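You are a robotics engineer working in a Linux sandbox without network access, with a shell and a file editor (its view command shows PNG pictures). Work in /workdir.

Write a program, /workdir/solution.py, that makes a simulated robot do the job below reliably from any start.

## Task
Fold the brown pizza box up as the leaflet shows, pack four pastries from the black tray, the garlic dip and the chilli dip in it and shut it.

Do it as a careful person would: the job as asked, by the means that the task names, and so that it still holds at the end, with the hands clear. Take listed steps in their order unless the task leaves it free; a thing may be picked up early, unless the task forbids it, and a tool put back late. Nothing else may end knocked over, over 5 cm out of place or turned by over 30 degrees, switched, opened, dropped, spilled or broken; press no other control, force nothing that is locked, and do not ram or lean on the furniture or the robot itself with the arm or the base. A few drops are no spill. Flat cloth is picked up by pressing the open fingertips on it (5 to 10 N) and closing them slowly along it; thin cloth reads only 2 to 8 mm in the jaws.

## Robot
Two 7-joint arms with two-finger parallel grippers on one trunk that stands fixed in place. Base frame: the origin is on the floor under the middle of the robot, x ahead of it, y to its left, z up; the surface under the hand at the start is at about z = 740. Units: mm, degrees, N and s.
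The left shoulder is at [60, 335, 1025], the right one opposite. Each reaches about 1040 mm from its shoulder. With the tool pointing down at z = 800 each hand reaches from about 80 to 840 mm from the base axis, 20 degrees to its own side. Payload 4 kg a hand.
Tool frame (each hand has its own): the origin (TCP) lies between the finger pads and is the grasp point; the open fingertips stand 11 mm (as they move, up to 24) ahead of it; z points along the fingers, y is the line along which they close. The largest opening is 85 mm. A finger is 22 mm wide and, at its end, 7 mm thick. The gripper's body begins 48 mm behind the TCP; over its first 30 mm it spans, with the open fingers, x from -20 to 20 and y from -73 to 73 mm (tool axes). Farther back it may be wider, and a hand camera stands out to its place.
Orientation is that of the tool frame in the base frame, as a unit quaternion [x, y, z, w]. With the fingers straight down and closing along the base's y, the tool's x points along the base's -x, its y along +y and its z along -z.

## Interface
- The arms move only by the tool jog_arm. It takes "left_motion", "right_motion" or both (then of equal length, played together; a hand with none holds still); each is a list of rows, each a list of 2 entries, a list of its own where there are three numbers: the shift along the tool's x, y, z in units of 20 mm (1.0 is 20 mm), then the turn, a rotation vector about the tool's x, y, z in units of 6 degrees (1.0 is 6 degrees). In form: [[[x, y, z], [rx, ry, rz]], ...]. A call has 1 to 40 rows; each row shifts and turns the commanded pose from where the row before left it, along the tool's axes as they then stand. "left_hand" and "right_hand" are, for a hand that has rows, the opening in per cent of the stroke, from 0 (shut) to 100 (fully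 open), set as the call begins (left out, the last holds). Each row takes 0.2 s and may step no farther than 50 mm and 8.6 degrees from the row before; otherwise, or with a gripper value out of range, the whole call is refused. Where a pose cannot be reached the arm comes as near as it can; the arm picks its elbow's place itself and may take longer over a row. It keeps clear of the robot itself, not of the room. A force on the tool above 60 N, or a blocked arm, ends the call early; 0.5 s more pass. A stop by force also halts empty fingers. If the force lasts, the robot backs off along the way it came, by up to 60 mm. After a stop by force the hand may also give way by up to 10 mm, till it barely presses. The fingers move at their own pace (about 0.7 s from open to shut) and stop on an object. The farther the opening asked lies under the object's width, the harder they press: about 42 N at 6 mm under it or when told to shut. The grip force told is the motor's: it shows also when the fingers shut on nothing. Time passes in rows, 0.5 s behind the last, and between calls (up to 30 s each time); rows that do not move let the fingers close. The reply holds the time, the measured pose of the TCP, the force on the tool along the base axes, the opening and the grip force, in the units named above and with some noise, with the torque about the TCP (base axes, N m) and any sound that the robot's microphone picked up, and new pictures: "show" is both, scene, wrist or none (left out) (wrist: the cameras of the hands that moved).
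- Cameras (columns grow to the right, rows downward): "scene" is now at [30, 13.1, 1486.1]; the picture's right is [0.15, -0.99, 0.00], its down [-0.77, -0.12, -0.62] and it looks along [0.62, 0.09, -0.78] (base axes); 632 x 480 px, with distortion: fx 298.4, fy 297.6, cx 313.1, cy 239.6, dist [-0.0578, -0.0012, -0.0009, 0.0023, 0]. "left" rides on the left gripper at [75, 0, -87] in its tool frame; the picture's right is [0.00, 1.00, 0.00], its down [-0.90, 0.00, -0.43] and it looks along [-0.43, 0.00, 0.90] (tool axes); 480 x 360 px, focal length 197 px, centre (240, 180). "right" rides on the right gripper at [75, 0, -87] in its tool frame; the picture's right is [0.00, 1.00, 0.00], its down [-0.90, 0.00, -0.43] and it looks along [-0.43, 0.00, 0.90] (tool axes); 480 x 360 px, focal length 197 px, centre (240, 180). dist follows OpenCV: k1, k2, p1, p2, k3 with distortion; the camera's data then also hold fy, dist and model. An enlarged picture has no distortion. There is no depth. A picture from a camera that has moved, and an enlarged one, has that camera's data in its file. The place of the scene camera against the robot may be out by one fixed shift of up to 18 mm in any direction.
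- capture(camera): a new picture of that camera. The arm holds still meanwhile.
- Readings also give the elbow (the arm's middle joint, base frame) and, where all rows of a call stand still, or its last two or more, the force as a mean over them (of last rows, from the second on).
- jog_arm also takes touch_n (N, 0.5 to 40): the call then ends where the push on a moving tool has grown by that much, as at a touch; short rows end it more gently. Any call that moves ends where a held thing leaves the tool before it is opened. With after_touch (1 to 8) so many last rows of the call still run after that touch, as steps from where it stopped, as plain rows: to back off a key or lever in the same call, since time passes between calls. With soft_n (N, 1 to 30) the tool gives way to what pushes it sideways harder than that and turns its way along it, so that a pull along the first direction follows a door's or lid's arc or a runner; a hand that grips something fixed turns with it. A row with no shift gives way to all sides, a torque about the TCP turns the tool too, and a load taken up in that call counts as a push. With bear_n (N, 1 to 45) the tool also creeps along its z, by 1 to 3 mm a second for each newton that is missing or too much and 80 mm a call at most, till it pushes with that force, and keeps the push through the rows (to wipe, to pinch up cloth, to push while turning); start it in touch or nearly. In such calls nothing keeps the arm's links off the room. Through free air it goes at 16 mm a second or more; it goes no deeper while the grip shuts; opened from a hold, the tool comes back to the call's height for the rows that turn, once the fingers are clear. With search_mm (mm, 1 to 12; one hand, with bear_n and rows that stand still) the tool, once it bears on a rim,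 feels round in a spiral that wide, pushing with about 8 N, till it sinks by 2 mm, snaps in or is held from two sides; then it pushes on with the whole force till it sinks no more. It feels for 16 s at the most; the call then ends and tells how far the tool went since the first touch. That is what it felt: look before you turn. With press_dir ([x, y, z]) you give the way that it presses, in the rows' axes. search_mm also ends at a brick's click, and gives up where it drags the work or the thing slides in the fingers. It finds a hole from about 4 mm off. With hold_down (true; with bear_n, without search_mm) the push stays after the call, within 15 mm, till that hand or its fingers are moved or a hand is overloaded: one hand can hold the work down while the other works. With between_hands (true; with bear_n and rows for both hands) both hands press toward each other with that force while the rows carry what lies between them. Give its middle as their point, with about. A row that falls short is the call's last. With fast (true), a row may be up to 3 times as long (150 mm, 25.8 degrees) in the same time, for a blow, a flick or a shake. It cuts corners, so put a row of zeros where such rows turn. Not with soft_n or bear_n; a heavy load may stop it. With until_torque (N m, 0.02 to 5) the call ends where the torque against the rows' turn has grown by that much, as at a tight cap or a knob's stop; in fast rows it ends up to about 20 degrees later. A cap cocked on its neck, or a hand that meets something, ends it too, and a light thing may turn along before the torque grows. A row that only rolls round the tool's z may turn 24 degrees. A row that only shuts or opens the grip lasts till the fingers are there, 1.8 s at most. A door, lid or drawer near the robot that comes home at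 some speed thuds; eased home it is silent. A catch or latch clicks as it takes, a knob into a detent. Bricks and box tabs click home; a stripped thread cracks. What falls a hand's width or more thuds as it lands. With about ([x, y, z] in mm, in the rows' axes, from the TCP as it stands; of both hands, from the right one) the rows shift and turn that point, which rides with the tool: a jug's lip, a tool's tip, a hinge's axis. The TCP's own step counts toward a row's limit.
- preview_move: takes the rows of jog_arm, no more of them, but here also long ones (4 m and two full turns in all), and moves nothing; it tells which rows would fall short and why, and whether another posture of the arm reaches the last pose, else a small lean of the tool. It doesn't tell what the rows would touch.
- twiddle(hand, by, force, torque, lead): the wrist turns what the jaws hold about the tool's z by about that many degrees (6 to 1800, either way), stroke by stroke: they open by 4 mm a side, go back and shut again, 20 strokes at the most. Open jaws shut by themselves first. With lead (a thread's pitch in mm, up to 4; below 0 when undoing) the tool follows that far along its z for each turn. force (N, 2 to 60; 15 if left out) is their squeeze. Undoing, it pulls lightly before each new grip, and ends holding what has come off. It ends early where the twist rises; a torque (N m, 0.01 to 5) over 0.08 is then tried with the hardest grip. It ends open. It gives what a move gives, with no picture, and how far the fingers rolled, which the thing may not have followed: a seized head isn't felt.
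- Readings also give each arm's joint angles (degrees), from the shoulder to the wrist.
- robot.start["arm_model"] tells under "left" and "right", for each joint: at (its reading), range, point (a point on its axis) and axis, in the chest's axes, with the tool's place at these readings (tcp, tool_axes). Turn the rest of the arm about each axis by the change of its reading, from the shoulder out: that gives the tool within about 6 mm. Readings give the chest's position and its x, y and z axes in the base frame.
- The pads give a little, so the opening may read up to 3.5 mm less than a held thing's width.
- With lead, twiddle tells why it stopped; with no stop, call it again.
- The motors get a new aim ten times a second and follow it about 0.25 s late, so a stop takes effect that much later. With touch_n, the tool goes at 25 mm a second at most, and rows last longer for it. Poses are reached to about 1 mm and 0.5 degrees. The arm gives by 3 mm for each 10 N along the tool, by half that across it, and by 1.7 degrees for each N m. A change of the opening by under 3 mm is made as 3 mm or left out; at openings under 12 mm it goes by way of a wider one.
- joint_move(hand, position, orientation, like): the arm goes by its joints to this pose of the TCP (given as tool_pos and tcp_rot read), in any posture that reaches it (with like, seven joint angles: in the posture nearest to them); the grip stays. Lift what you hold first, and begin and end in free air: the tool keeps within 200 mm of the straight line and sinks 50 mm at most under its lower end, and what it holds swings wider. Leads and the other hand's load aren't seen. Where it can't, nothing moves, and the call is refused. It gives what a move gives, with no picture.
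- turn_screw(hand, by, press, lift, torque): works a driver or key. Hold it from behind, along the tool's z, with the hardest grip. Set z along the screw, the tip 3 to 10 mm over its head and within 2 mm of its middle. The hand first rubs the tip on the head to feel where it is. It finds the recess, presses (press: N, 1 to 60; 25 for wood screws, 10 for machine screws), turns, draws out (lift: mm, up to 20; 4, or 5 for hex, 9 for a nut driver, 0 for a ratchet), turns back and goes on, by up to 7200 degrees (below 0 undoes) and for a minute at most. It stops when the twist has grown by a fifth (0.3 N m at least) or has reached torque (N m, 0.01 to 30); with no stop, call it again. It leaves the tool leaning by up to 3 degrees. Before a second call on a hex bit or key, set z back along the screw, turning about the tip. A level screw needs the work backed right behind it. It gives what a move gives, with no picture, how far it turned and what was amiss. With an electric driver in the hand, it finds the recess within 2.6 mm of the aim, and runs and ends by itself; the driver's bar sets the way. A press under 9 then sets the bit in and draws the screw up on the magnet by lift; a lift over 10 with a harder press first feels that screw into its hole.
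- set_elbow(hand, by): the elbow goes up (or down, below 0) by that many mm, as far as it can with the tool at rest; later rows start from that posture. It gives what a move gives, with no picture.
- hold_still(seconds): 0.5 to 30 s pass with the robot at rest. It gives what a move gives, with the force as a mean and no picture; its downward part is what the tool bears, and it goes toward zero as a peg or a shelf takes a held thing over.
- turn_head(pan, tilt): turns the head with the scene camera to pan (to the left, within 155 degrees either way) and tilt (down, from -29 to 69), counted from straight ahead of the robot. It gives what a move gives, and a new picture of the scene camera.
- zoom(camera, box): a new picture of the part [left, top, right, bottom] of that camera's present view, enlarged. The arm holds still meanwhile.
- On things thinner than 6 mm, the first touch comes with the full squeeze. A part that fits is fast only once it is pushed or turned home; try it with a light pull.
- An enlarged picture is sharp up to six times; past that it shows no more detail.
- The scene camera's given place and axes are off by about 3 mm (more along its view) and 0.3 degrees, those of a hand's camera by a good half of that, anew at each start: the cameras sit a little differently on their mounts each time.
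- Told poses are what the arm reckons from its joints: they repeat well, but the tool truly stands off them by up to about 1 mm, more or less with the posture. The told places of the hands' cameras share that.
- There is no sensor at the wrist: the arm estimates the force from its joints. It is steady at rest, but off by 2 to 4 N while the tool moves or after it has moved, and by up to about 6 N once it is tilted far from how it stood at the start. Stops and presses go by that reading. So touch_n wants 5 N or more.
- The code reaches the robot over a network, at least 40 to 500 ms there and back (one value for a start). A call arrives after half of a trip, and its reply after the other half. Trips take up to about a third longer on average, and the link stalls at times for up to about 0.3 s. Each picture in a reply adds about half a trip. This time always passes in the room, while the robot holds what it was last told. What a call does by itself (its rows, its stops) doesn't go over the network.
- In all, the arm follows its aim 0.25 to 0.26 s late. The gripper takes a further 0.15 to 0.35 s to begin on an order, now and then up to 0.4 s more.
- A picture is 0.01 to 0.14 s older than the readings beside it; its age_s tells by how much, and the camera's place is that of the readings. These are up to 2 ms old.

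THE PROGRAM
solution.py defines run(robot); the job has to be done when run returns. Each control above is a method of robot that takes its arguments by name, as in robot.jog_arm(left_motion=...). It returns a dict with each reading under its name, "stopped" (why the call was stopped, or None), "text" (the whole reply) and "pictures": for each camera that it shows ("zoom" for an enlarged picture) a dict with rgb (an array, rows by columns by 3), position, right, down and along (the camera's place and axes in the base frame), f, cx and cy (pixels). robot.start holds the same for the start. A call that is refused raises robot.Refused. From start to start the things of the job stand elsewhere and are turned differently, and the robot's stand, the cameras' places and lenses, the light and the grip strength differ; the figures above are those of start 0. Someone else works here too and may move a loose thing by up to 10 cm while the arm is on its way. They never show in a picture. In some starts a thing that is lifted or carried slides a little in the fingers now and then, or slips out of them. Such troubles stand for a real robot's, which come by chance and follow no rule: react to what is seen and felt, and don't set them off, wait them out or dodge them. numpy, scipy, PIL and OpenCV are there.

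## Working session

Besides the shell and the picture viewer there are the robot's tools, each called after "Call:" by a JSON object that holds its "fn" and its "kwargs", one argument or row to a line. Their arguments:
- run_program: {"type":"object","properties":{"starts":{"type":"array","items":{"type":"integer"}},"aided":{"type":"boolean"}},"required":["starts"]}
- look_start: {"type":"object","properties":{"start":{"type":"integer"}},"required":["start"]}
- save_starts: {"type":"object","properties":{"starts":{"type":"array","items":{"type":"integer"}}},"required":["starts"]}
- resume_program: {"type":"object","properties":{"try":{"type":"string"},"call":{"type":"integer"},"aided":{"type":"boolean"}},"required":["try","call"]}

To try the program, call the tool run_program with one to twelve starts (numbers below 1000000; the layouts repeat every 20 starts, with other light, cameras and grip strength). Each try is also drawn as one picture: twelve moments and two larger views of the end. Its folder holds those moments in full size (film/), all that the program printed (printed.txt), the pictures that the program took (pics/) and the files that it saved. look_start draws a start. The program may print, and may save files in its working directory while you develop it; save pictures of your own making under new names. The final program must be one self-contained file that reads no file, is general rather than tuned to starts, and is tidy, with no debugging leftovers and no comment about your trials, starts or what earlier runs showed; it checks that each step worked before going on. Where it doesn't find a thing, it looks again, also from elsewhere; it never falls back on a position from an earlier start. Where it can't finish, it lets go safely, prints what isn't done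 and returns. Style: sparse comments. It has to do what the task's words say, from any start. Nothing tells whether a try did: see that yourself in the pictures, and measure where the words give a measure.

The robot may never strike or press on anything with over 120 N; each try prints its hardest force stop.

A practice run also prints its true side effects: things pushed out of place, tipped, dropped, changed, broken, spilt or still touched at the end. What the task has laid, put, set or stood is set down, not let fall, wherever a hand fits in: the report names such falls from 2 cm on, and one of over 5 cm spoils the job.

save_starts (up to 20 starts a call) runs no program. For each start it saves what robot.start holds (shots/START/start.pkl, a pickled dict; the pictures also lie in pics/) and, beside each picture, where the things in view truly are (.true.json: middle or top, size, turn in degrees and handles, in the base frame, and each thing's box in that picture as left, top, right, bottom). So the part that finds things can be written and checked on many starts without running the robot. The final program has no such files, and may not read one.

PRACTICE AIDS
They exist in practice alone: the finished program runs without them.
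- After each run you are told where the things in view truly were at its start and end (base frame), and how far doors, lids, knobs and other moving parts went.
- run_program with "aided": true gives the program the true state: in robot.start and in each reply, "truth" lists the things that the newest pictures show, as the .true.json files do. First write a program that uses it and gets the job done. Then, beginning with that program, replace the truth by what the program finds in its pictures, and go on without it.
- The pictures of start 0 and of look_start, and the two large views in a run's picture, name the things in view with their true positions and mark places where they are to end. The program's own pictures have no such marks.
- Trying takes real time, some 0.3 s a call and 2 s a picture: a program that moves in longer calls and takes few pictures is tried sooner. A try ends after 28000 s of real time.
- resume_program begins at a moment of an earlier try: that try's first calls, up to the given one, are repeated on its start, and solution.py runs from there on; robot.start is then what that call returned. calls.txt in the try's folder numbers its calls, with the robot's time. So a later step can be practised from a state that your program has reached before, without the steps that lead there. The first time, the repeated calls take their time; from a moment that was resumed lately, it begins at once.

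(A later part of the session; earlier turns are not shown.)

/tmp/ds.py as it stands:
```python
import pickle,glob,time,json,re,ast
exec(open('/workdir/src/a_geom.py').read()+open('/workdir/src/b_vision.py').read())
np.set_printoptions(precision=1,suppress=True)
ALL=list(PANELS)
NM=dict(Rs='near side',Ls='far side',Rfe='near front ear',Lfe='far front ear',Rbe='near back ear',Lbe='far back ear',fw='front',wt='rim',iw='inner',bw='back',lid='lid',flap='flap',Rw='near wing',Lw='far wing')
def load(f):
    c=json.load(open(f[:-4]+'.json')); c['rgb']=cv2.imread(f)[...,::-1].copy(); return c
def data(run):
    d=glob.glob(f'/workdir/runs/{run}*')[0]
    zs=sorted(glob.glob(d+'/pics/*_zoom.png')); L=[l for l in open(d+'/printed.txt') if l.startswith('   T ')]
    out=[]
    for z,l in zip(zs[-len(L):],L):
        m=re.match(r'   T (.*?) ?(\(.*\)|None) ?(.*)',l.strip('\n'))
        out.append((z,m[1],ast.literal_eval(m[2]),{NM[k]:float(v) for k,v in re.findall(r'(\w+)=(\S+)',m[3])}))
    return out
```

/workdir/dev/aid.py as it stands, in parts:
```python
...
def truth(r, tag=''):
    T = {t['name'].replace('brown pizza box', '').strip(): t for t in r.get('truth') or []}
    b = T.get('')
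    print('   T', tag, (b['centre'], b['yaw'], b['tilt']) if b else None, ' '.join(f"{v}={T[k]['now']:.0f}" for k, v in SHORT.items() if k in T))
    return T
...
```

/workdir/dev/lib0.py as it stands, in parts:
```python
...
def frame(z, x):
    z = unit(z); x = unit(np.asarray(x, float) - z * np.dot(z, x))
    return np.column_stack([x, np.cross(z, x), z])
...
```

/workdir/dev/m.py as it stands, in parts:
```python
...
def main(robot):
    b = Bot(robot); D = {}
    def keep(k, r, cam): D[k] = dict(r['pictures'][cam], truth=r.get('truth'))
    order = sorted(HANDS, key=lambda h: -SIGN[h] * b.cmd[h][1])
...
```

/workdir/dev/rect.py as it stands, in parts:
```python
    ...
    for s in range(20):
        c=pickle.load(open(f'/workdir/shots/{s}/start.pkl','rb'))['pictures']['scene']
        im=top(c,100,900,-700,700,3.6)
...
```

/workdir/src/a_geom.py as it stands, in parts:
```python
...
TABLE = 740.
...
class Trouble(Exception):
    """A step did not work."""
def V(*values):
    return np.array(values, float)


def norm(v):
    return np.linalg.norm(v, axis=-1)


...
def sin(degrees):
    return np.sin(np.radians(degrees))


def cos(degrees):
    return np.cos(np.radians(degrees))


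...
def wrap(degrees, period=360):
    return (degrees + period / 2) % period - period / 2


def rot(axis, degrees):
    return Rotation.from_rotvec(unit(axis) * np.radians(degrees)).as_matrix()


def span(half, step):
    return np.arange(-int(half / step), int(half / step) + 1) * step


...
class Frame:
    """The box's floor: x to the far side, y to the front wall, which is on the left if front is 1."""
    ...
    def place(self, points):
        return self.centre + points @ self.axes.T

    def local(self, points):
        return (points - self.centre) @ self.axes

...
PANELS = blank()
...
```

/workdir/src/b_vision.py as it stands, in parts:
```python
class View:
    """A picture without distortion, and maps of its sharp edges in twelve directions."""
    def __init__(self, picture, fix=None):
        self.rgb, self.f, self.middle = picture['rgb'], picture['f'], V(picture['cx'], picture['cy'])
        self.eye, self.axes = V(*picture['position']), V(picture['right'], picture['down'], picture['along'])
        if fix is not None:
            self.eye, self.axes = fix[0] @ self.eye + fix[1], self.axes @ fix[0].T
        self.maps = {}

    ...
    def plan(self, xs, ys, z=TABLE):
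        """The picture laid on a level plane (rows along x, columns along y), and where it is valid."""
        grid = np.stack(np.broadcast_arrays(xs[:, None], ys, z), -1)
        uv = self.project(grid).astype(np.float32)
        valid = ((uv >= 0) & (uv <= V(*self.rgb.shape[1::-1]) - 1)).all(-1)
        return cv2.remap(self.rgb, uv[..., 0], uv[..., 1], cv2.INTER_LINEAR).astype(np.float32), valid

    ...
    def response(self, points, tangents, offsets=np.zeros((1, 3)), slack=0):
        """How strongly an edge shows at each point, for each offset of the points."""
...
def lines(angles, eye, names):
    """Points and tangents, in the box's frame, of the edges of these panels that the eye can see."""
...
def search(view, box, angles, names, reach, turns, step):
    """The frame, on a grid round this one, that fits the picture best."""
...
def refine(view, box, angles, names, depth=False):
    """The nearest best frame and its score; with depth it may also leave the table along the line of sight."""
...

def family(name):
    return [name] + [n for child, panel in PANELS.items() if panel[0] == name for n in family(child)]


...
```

View /tmp/a.png

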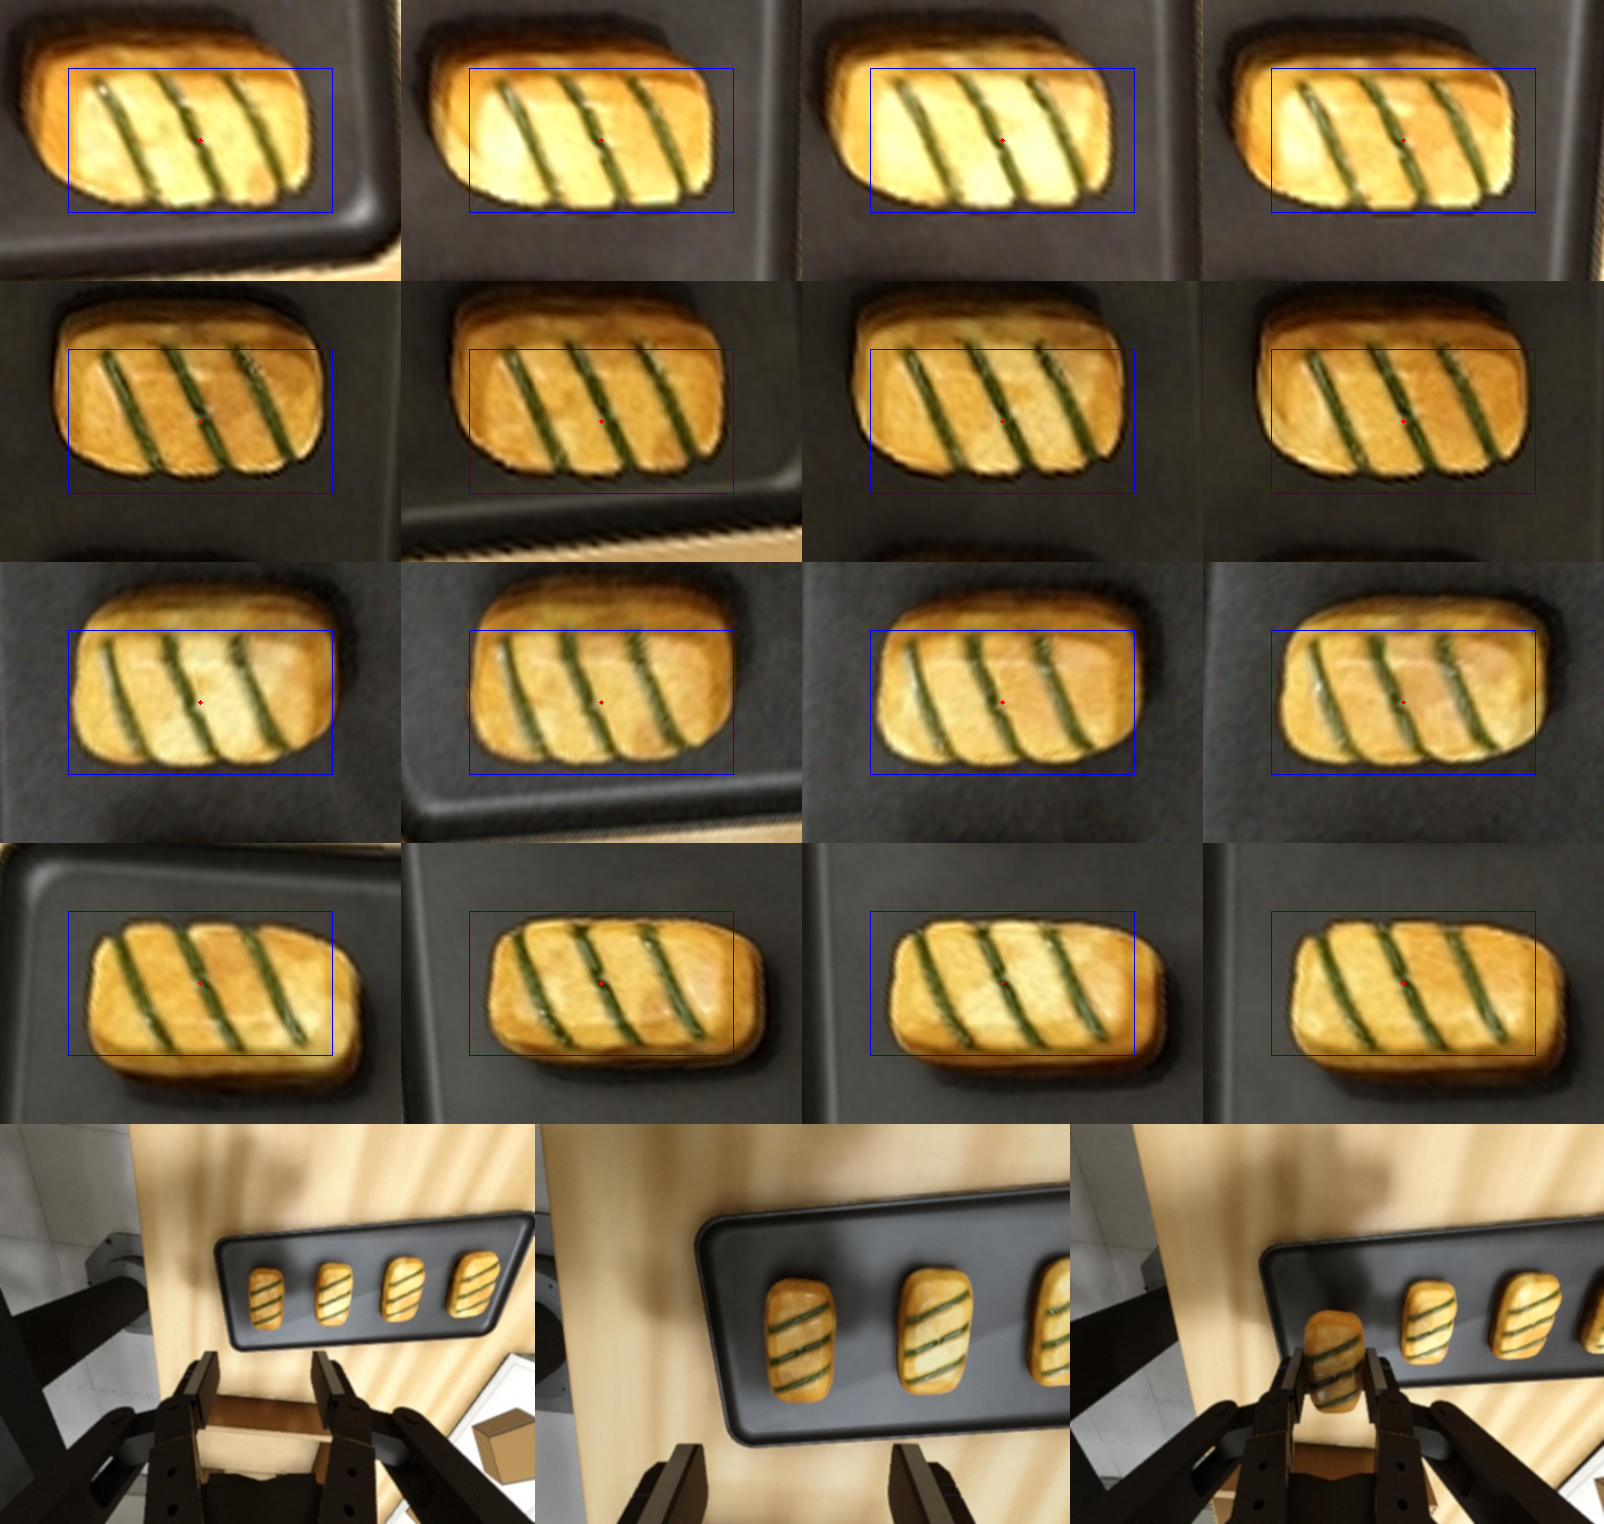

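```bash
cd /workdir && grep -h "pinched\|hands clear\|click\|squeez" runs/02[0-9]*/printed.txt runs/030*/printed.txt | cut -c1-170 | grep -v "   T " | head -40; head -5 runs/030_start11/calls.txt; python3 - <<'E'
import pickle
d=pickle.load(open('/workdir/shots/0/start.pkl','rb')); print([k for k in d]); print(d['chest position'],d['chest axes'])
E
python3 - <<'E'
import re
p='/workdir/src/b_vision.py'; s=open(p).read()
i=s.index('def family(name):')
s=s[:i]+'''def fit(view, box, angles, names, reach, turn, depth=False):
    """Looks for the box within this reach and turn of a frame."""
    if reach > 30:
        box, reach, turn = search(view, box, angles, names, reach, span(turn, 2.5), 5), 8, 3
    return refine(view, search(view, box, angles, names, reach, span(turn, .75), 2), angles, names, depth)


def family(name):
    return [name] + [n for child, panel in PANELS.items() if panel[0] == name for n in family(child)]


def match(view, box, angles, names):
    points, tangents = lines(angles, box.local(view.eye), names)
    return view.response(box.place(points), tangents @ box.axes.T).sum() / (len(points) + 8)


def gauge(view, box, angles, ranges, names):
    """The angles with the creases in `ranges` set to what fits the edges of these panels best."""
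    trials = [{**angles, **dict(zip(ranges, values))} for values in itertools.product(*ranges.values())]
    return max(trials, key=lambda trial: match(view, box, trial, names))


def table_edge(view):
    """The x of the table's near edge."""
    xs = np.arange(165., 520)
    picture, valid = view.plan(xs, span(500, 5))
    light = np.log(picture.mean(2) + 10)
    rise = np.median(np.where(valid[4:] & valid[:-4], light[4:] - light[:-4], 0), 1)
    first = rise.argmax()
    if rise[first] < .15:
        raise Trouble("the table's edge was not found")
    return xs[2 + first + np.flatnonzero(rise[first:first + 22] > .2 * rise[first])[-1] - 1]


class Room:
    """How far each place on the table is from the things that stand on it."""
    STEP = 2.5

    def __init__(self, view, edge):
        xs, ys = np.arange(edge + 8, edge + 600, self.STEP), span(650, self.STEP)
        picture, valid = view.plan(xs, ys, TABLE + 6)
        warmth = (picture[..., 0] - picture[..., 2]) / (picture.sum(2) + 30)
        taken = np.uint8(valid & (warmth < .4 * np.median(warmth[valid])))
        taken = cv2.morphologyEx(taken, cv2.MORPH_OPEN, np.ones((5, 5)))
        for outline in cv2.findContours(taken, cv2.RETR_EXTERNAL, cv2.CHAIN_APPROX_SIMPLE)[0]:
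            cv2.drawContours(taken, [outline], 0, 1, -1)
        taken = np.pad(taken, ((80, 0), (0, 0)))
        outside, inside = (cv2.distanceTransform(mask, cv2.DIST_L2, 5) for mask in (1 - taken, taken))
        self.corner, self.free = V(xs[0] - 80 * self.STEP, ys[0]), (outside - inside) * self.STEP

    def clearance(self, points):
        cells = np.clip((points[..., :2] - self.corner) / self.STEP + .5, 0, V(*self.free.shape) - 1).astype(int)
        return self.free[cells[..., 0], cells[..., 1]].min(-1)


def peaks(score, least, apart):
    found, score = [], score.copy()
    while score.max() > least and len(found) < 8:
        i, j = np.unravel_index(score.argmax(), score.shape)
        found.append((i, j))
        cv2.circle(score, (int(j), int(i)), apart, -1, -1)
    return found


def find_pastries(view, xs, ys):
    """(x, y, heading of the long axis) of each pastry, known by its three slanted stripes."""
    step = xs[1] - xs[0]
    picture, valid = view.plan(xs, ys, TABLE + 25)
    light = np.log(picture[..., 0] + 20)
    golden = (picture[..., 0] - picture[..., 2]) / (picture.sum(2) + 30)
    x, y = np.meshgrid(span(32, step), span(32, step), indexing='ij')
    turns, scores = np.arange(0, 180, 7.5), []
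    for turn in turns:
        along, across = x * cos(turn) + y * sin(turn), y * cos(turn) - x * sin(turn)
        slant = along + .45 * across
        top = np.float32((abs(slant) < 25) & (abs(along) < 27) & (abs(across) < 12.5))
        top /= top.sum()
        stripes = np.exp(-(wrap(slant, 16.8) / 2.2) ** 2 / 2)
        stripes = (top * stripes).sum() - stripes
        stripes = np.float32(top * stripes / np.sqrt((top * stripes ** 2).sum()))
        spread = cv2.filter2D(light ** 2, -1, top) - cv2.filter2D(light, -1, top) ** 2
        scores.append(cv2.filter2D(light, -1, stripes) / np.sqrt(abs(spread) + .006))
    scores, found = np.array(scores), []
    for i, j in peaks(scores.max(0) * valid * (cv2.GaussianBlur(golden, (0, 0), 6 / step) > .1), .5, int(30 / step)):
        k = scores[:, i, j].argmax()
        before, best, after = scores[[k - 1, k, (k + 1) % len(turns)], i, j]
        found.append(V(xs[i], ys[j], turns[k] + 3.75 * (after - before) / (2 * best - before - after + 1e-6)))
    return found


def find_dips(view, xs, ys, channel):
    """(x, y, 0) of each round lid of this pure colour."""
    step = xs[1] - xs[0]
    picture, valid = view.plan(xs, ys, TABLE + 28)
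    ratio = picture[..., channel] / (np.delete(picture, channel, 2).max(2) + 12)
    lid = np.float32(valid & (ratio > (1.9, 1.25)[channel]))
    radius = np.hypot(*np.meshgrid(span(30, step), span(30, step)))
    disc = np.float32(np.clip((22.5 - radius) / 2, -1, 1) * (radius < 29))
    score = cv2.filter2D(lid, -1, disc / disc[disc > 0].sum())
    return [V(xs[i], ys[j], 0) for i, j in peaks(score, .45, int(35 / step))]


def find(kind, view, xs, ys):
    return find_pastries(view, xs, ys) if kind == 'pastry' else find_dips(view, xs, ys, int(kind == 'garlic dip'))
'''
open(p,'w').write(s)
E
cat > /tmp/t7.py <<'E'
exec(open('/tmp/ds.py').read())
out=[]
for f in sorted(glob.glob('/workdir/runs/032*/survey.pkl')):
    D=pickle.load(open(f,'rb')); TT=D['scene']['truth']; t=[t for t in TT if t['name']=='brown pizza box'][0]
    fr=1 if abs(t['yaw'])>90 else -1; T=Frame(*t['centre'][:2],wrap(t['yaw']+180*(fr>0)),fr)
    v=View(D['zoom']); B,s,l=fit(v,T,{},ALL,30,3,True); R=rot(Z,T.yaw-B.yaw); fix=(R,T.centre-R@(B.centre+l*Z))
    e=table_edge(View(D['zoom'],fix)); print(f[-25:],'edge',e,table_edge(View(D['scene'],fix)))
    for kind,k in(('pastry','zl'),('pastry','zr'),('pastry','left0'),('garlic dip','zr'),('chilli dip','zr'),('garlic dip','zl'),('chilli dip','zl')):
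        t0=time.time(); F=find(kind,View(D[k],fix if k[0]=='z' else None),np.arange(e,e+550,1.5),span(350,1.5)+(-350 if k=='zr' else 350))
        tr=[V(*t['centre'][:2],t['yaw']) for t in TT if t['name']==kind]
        print('  ',kind,k,[ (lambda d:V(d[0],d[1],wrap(d[2],180)*(kind=='pastry')))(p-min(tr,key=lambda q:norm(q[:2]-p[:2]))) for p in F],round(time.time()-t0,1))
    r=Room(View(D['scene'],fix),e); out.append(np.clip(r.free[::-1,::-1]*4+100,0,255))
for n in('298_left','301_left','305_left','313_left','319_left','327_left','299_zoom'):
    c=load(f'runs/031_start11/pics/{n}.png'); print(n,find('pastry',View(c),c['position'][0]+span(200,1.),c['position'][1]+span(200,1.)))
cv2.imwrite('/tmp/b.png',np.hstack(out).astype(np.uint8))
out=[]
for s in range(20):
    d=pickle.load(open(f'shots/{s}/start.pkl','rb')); c=d['pictures']['scene']
    c=dict(c); j=json.load(open(glob.glob(f'shots/{s}/**/*scene.json',recursive=True)[0]))
    K=V((c['f'],0,c['cx']),(0,j.get('fy',c['f']),c['cy']),(0,0,1)); K2=K.copy(); K2[1,1]=c['f']; c['rgb']=cv2.undistort(c['rgb'],K,V(*j['dist']),None,K2); v=View(c)
    try: e=table_edge(v)
    except Trouble: e=200
    r=Room(v,e); xs=r.corner[0]+np.arange(r.free.shape[0])*2.5; p,_=v.plan(xs,span(650,2.5),746); p[abs(r.free)<4]=(0,0,255); p[int((e-xs[0])/2.5)]=(255,0,0); out.append(p[:50:-1,::-1]); print(s,e,end='; ')
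cv2.imwrite('/tmp/a.png',np.vstack([np.hstack(out[i:i+4]) for i in range(0,20,4)])[...,::-1].astype(np.uint8))
E
python3 /tmp/t7.py
```

```text
pinched t=106 l lag=[-0.2 -0.4  0.5] F=[ 0.1 -1.1 -0.6] w=2.9
   !! hands clear by 8
   !! hands clear by 5
   !! hands clear by 4
   >> heard: click, click
pinched t=335 l lag=[-0.3 -0.8  1.4] F=[-1.1  0.5  1.1] w=9.6
   !! hands clear by -1
pinched t=487 l lag=[-0.8 -1.1 -0.3] F=[-1.1  0.4  0. ] w=9.6
   !! hands clear by -1
pinched t=487 l lag=[-0.8 -1.1 -0.3] F=[-1.1  0.4  0. ] w=9.6
pinched t=487 l lag=[-0.8 -1.1 -0.3] F=[-0.4  0.6  0.9] w=9.6
   !! hands clear by 4
   !! hands clear by 2
   !! hands clear by 0
   !! hands clear by -1
   !! hands clear by -2
   !! hands clear by -3
   !! hands clear by -2
   !! hands clear by -8
pinched t=483 l lag=[ 0.1 -0.7  2.2] F=[ 0.3 -1.6  0.2] w=9.6
   !! hands clear by 4
pinched t=478 l lag=[ 0.1 -0.1  0.7] F=[-0.6 -0.8 -1. ] w=9.6
1 7.7 s joint_move
2 16.0 s joint_move
3 16.1 s capture
4 16.3 s zoom
5 19.7 s jog_arm
['stopped', 'text', 't', 'left_tool_pos', 'left_tcp_rot', 'left_force', 'left_wrist_torque', 'left_grip_width', 'left_finger_force', 'left_joint angles', 'left_elbow', 'right_tool_pos', 'right_tcp_rot', 'right_force', 'right_wrist_torque', 'right_grip_width', 'right_finger_force', 'right_joint angles', 'right_elbow', 'chest position', 'chest axes', 'head pan, tilt', 'pictures', 'arm_model']
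[-0.0, 0.0, 1024.9] [[1.0, 0.0, 0.0], [0.0, 1.0, 0.0], [0.0, 0.0, 1.0]]
uns/032_start0/survey.pkl edge 348.0 351.0
   pastry zl [array([ 0. , -1. ,  0.9]), array([-1. , -1.5,  0.8]), array([ 0. , -0.5,  0.9]), array([-2. , -1.5,  1.5])] 0.5
   pastry zr [] 0.5
   pastry left0 [] 0.5
   garlic dip zr [array([-3. ,  1.5,  0. ])] 0.0
   chilli dip zr [array([-3.,  0.,  0.])] 0.0
   garlic dip zl [] 0.0
   chilli dip zl [] 0.0
ns/032_start18/survey.pkl edge 249.0 254.0
   pastry zl [array([-4.5, -1.5,  1.6]), array([-3. ,  0.5,  0.8]), array([-1.5,  0.5,  1.2]), array([-3. , -1.5,  0.7])] 0.5
   pastry zr [] 0.5
   pastry left0 [] 0.5
   garlic dip zr [array([1.5, 1. , 0. ])] 0.0
   chilli dip zr [array([0.5, 0.5, 0. ])] 0.0
   garlic dip zl [] 0.0
   chilli dip zl [] 0.0Traceback (most recent call last):
  File "/tmp/t7.py", line 7, in <module>
    e=table_edge(View(D['zoom'],fix)); print(f[-25:],'edge',e,table_edge(View(D['scene'],fix)))
  File "<string>", line 302, in table_edge
Trouble: the table's edge was not found
```

View /tmp/a.png

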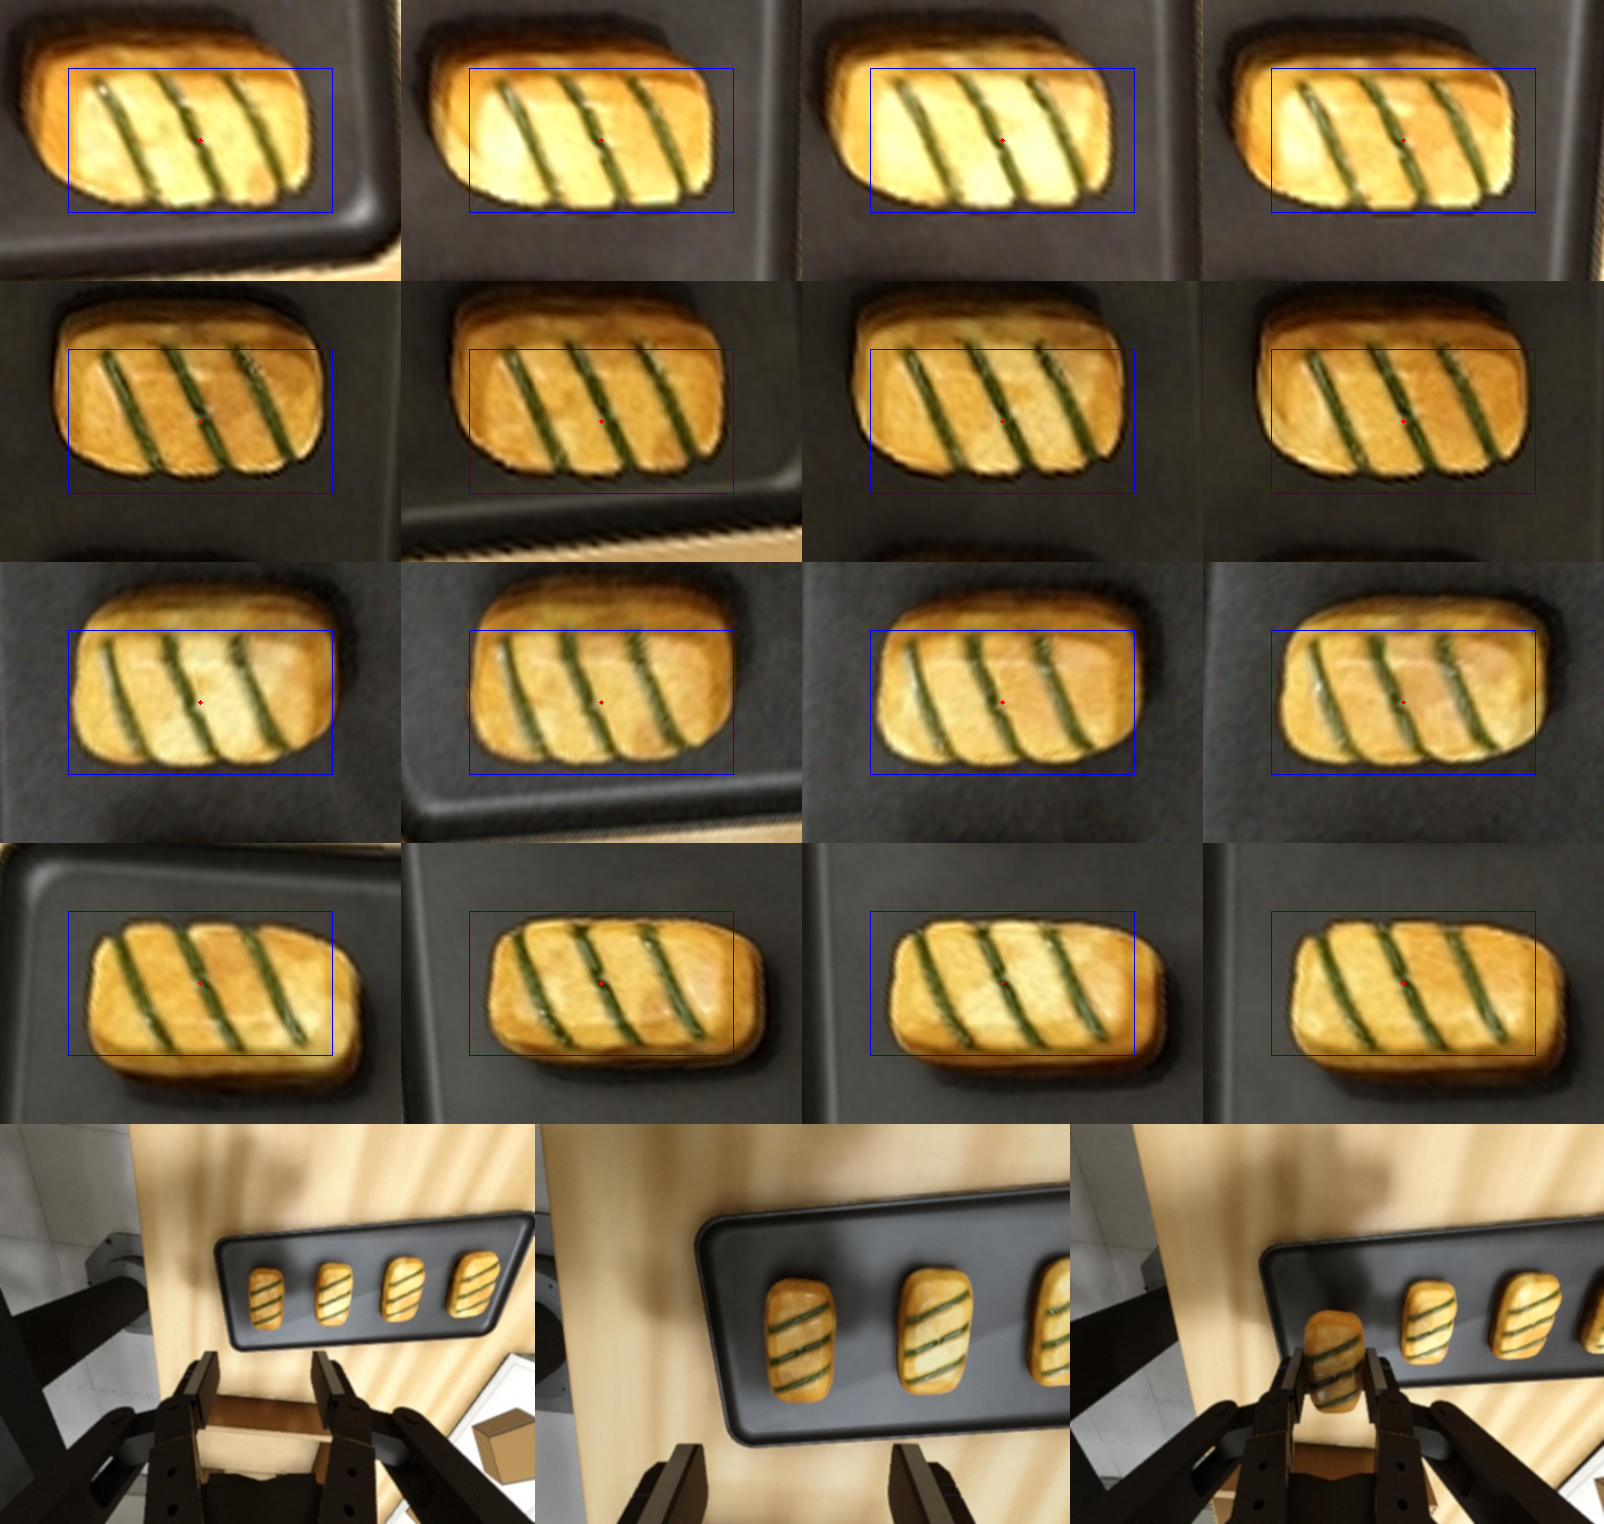

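```bash
cd /workdir && sed -i "s/e=table_edge(View(D\['zoom'\],fix)); print(f\[-25:\],'edge',e,table_edge(View(D\['scene'\],fix)))/e=table_edge(View(D['scene'],fix)); print(f[-25:],'edge',e)/" /tmp/t7.py && python3 /tmp/t7.py 2>&1 | grep -v "\[\] 0" | cut -c1-200
```

```text
uns/032_start0/survey.pkl edge 351.0
   pastry zl [array([ 0. , -1. ,  0.9]), array([-1. , -1.5,  0.8]), array([ 0. , -0.5,  0.9]), array([-2. , -1.5,  1.5])] 0.5
   garlic dip zr [array([-3. ,  1.5,  0. ])] 0.0
   chilli dip zr [array([-3.,  0.,  0.])] 0.0
ns/032_start18/survey.pkl edge 254.0
   pastry zl [array([-4. , -1.5,  1.8]), array([-4. , -1. ,  0.9]), array([-2.5,  0.5,  0.9]), array([-1. ,  0. ,  1.4])] 0.5
   garlic dip zr [array([2., 1., 0.])] 0.0
   chilli dip zr [array([1., 2., 0.])] 0.0
Traceback (most recent call last):
  File "/tmp/t7.py", line 7, in <module>
    e=table_edge(View(D['scene'],fix)); print(f[-25:],'edge',e)
  File "<string>", line 302, in table_edge
Trouble: the table's edge was not found
```

View /tmp/a.png

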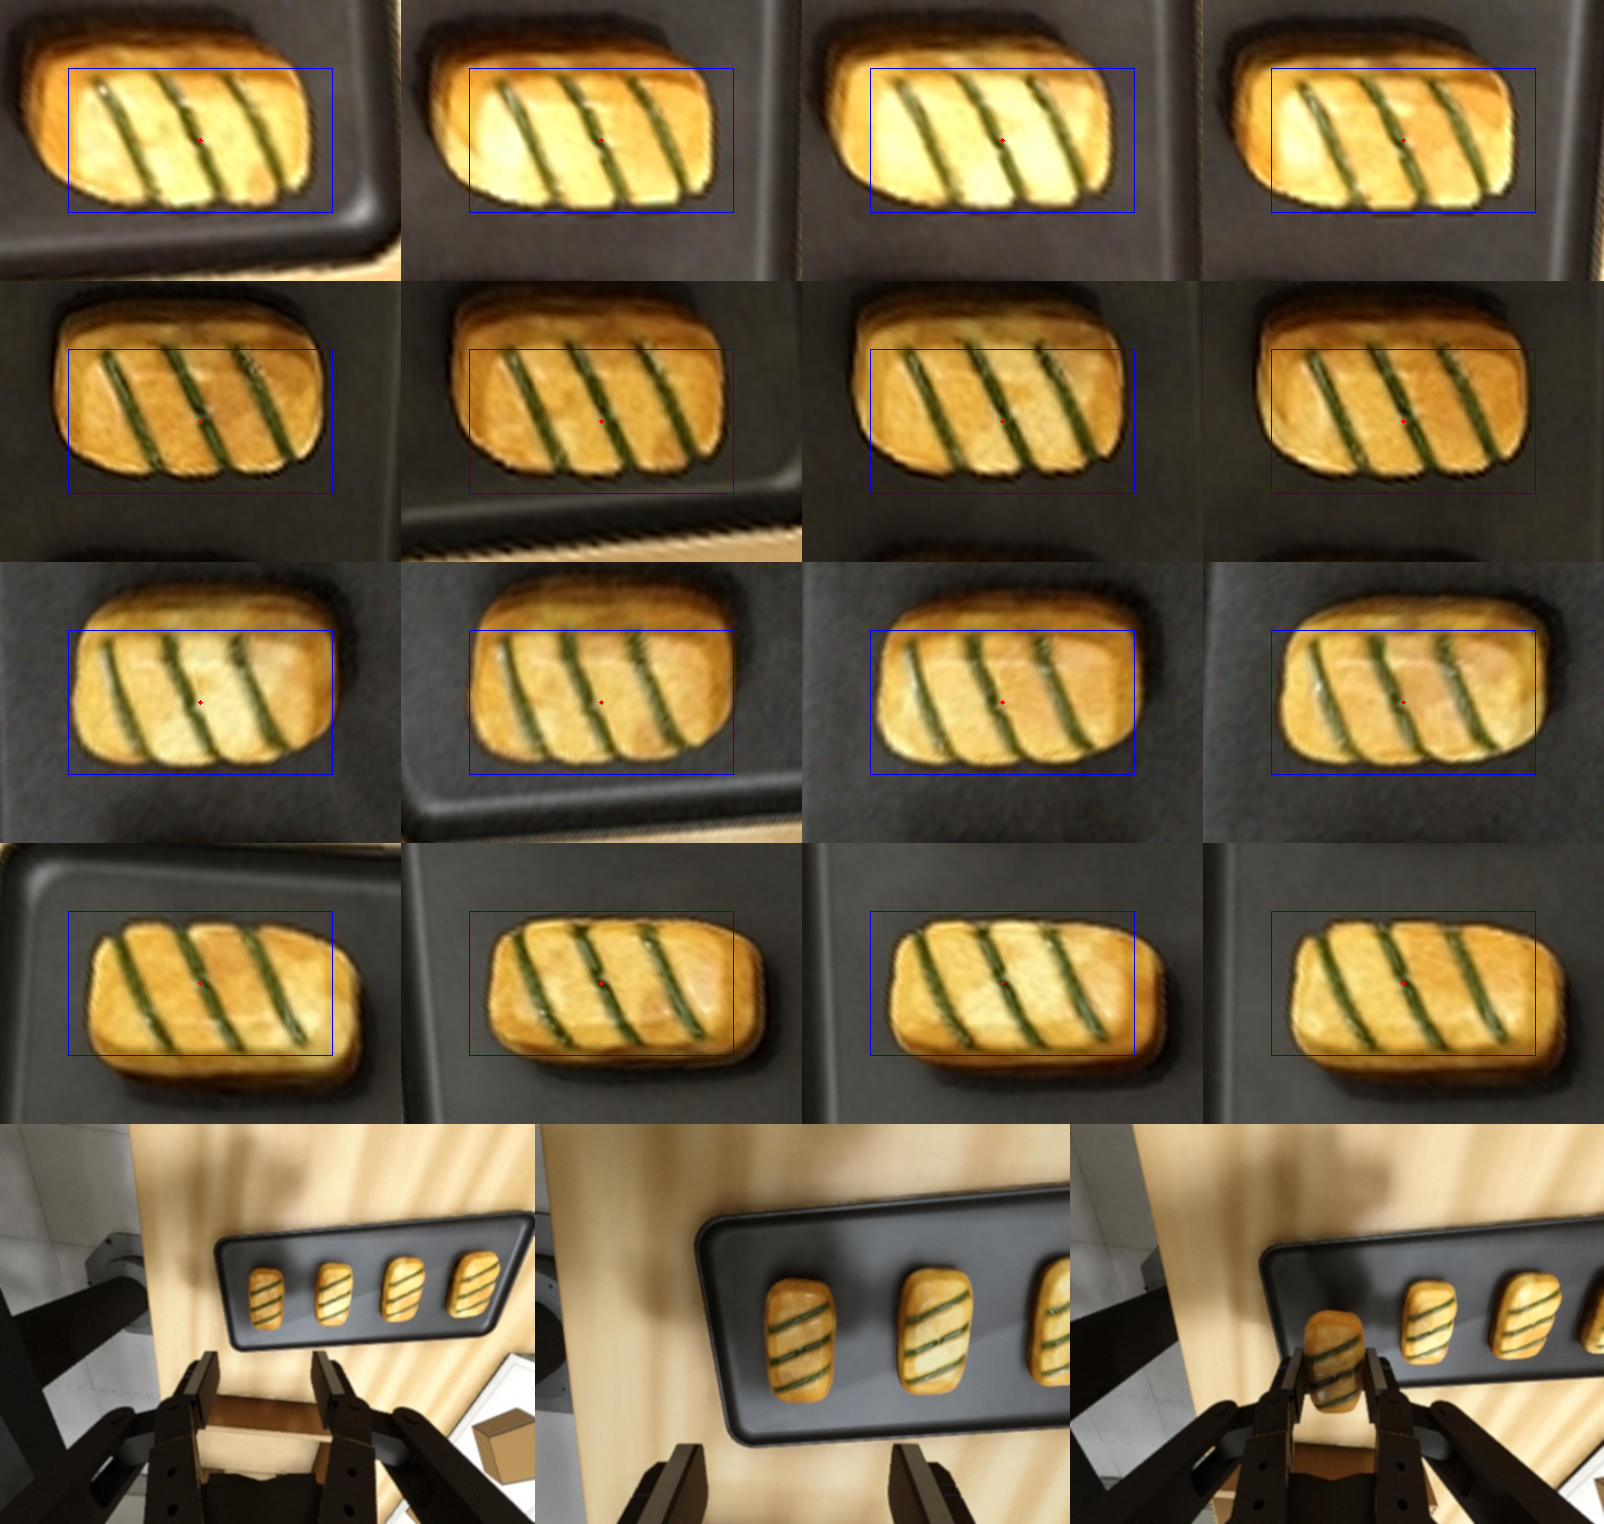

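```bash
cd /workdir && python3 - <<'E'
p='/workdir/src/b_vision.py'; s=open(p).read()
s=s.replace("""    picture, valid = view.plan(xs, span(500, 5))
    light = np.log(picture.mean(2) + 10)
    rise = np.median(np.where(valid[4:] & valid[:-4], light[4:] - light[:-4], 0), 1)
    first = rise.argmax()
    if rise[first] < .15:""","""    picture, valid = view.plan(xs, span(550, 5))
    light = np.log(picture[..., 0] + 10)
    rise = np.mean(np.clip(light[4:] - light[:-4], -.3, .3) * (valid[4:] & valid[:-4]), 1)
    first = rise.argmax()
    if rise[first] < .04:""").replace("rise[first:first + 22] > .2 * rise[first])[-1] - 1]","rise[first:first + 20] > .4 * rise[first])[-1] - 2]")
open(p,'w').write(s)
p='/tmp/t7.py'; s=open(p).read()
s=s.replace("out=[]\nfor f in","""def undist(c,j):
    c=dict(c); K=V((c['f'],0,c['cx']),(0,j.get('fy',c['f']),c['cy']),(0,0,1)); K2=K.copy(); K2[1,1]=c['f']; c['rgb']=cv2.undistort(c['rgb'],K,V(*j['dist']),None,K2); return c
out=[]
for f in""",1).replace("    e=table_edge(View(D['scene'],fix))","""    D['scene']=undist(D['scene'],json.load(open(sorted(glob.glob(f[:-10]+'pics/*scene.json'))[0])))
    e=table_edge(View(D['scene'],fix)); pr,_=View(D['scene'],fix).plan(e+span(16,2.),V(-480,-460,440,460,480)); print(np.median(pr[...,0],1).astype(int))""")
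open(p,'w').write(s)
E
python3 /tmp/t7.py 2>&1 | grep -v "\[\] 0" | cut -c1-330
```

```text
[145 131 125 112 108  99  91 101 136 191 238 254 255 255 254 255 255]
uns/032_start0/survey.pkl edge 349.0
   pastry zl [array([-0.5, -1. ,  0.8]), array([-1.5, -1.5,  0.9]), array([ 1. , -0.5,  1. ]), array([-2.5, -1.5,  1.5])] 0.5
   garlic dip zr [array([-3.5,  1.5,  0. ])] 0.0
   chilli dip zr [array([-3.5,  1.5,  0. ])] 0.0
[ 57  57  69  67  61  88 132 180 192 195 204 206 206 206 207 210 211]
ns/032_start18/survey.pkl edge 251.0
   pastry zl [array([-4. , -1.5,  1.8]), array([-4. , -1. ,  0.9]), array([-2.5,  0.5,  0.9]), array([-1. ,  0. ,  1.4])] 0.5
   garlic dip zr [array([2., 1., 0.])] 0.0
   chilli dip zr [array([1., 2., 0.])] 0.0
[ 64  63  66  68  74  79  81  90 137 196 208 214 216 217 219 220 221]
uns/032_start4/survey.pkl edge 251.0
   pastry zl [array([ 3. , -0.5, -0.3]), array([1.5, 1. , 0.3]), array([ 3. , -2. , -1.5]), array([3. , 1.5, 1.2])] 0.5
   garlic dip zr [array([-4.,  1.,  0.])] 0.0
   chilli dip zr [array([-5. ,  1.5,  0. ])] 0.0
[ 60  60  60  72  77  66  66  87 155 209 223 222 223 225 226 229 231]
uns/032_start9/survey.pkl edge 201.0
   pastry zl [array([-1.5, -1. ,  1.5]), array([-2. , -2. ,  1.1]), array([-2. , -0.5,  1.4]), array([-2.5, -1.5,  2.2])] 0.6
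   garlic dip zr [array([-2.,  1.,  0.])] 0.0
   chilli dip zr [array([-3. ,  1.5,  0. ])] 0.0
298_left [array([528.6, 267.3,  96.9]), array([595.6, 281.3, 100. ]), array([659.6, 293.3, 103. ]), array([463.6, 163.3, 137.4])]
301_left [array([529.7, 267.5,  98.4]), array([595.7, 280.5, 102.8])]
305_left [array([593.2, 279.5,  99. ]), array([659.2, 292.5, 102.7])]
313_left [array([595.2, 280.8, 101.3]), array([662.2, 294.8, 105.1]), array([527.2, 266.8,  93.9])]
319_left [array([726.8, 306.2, 105.6]), array([528.8, 267.2,  96.9]), array([661.8, 294.2, 103.2])]
327_left [array([661.5, 297.1, 104.4])]
299_zoom [array([528.8, 267.2,  97.2]), array([594.8, 280.2,  99.7])]
0 364.0; 1 252.0; 2 303.0; 3 299.0; 4 239.0; 5 363.0; 6 350.0; 7 342.0; 8 299.0; 9 211.0; 10 324.0; 11 415.0; 12 345.0; 13 314.0; 14 290.0; 15 342.0; 16 404.0; 17 359.0; 18 255.0; 19 346.0; 
```

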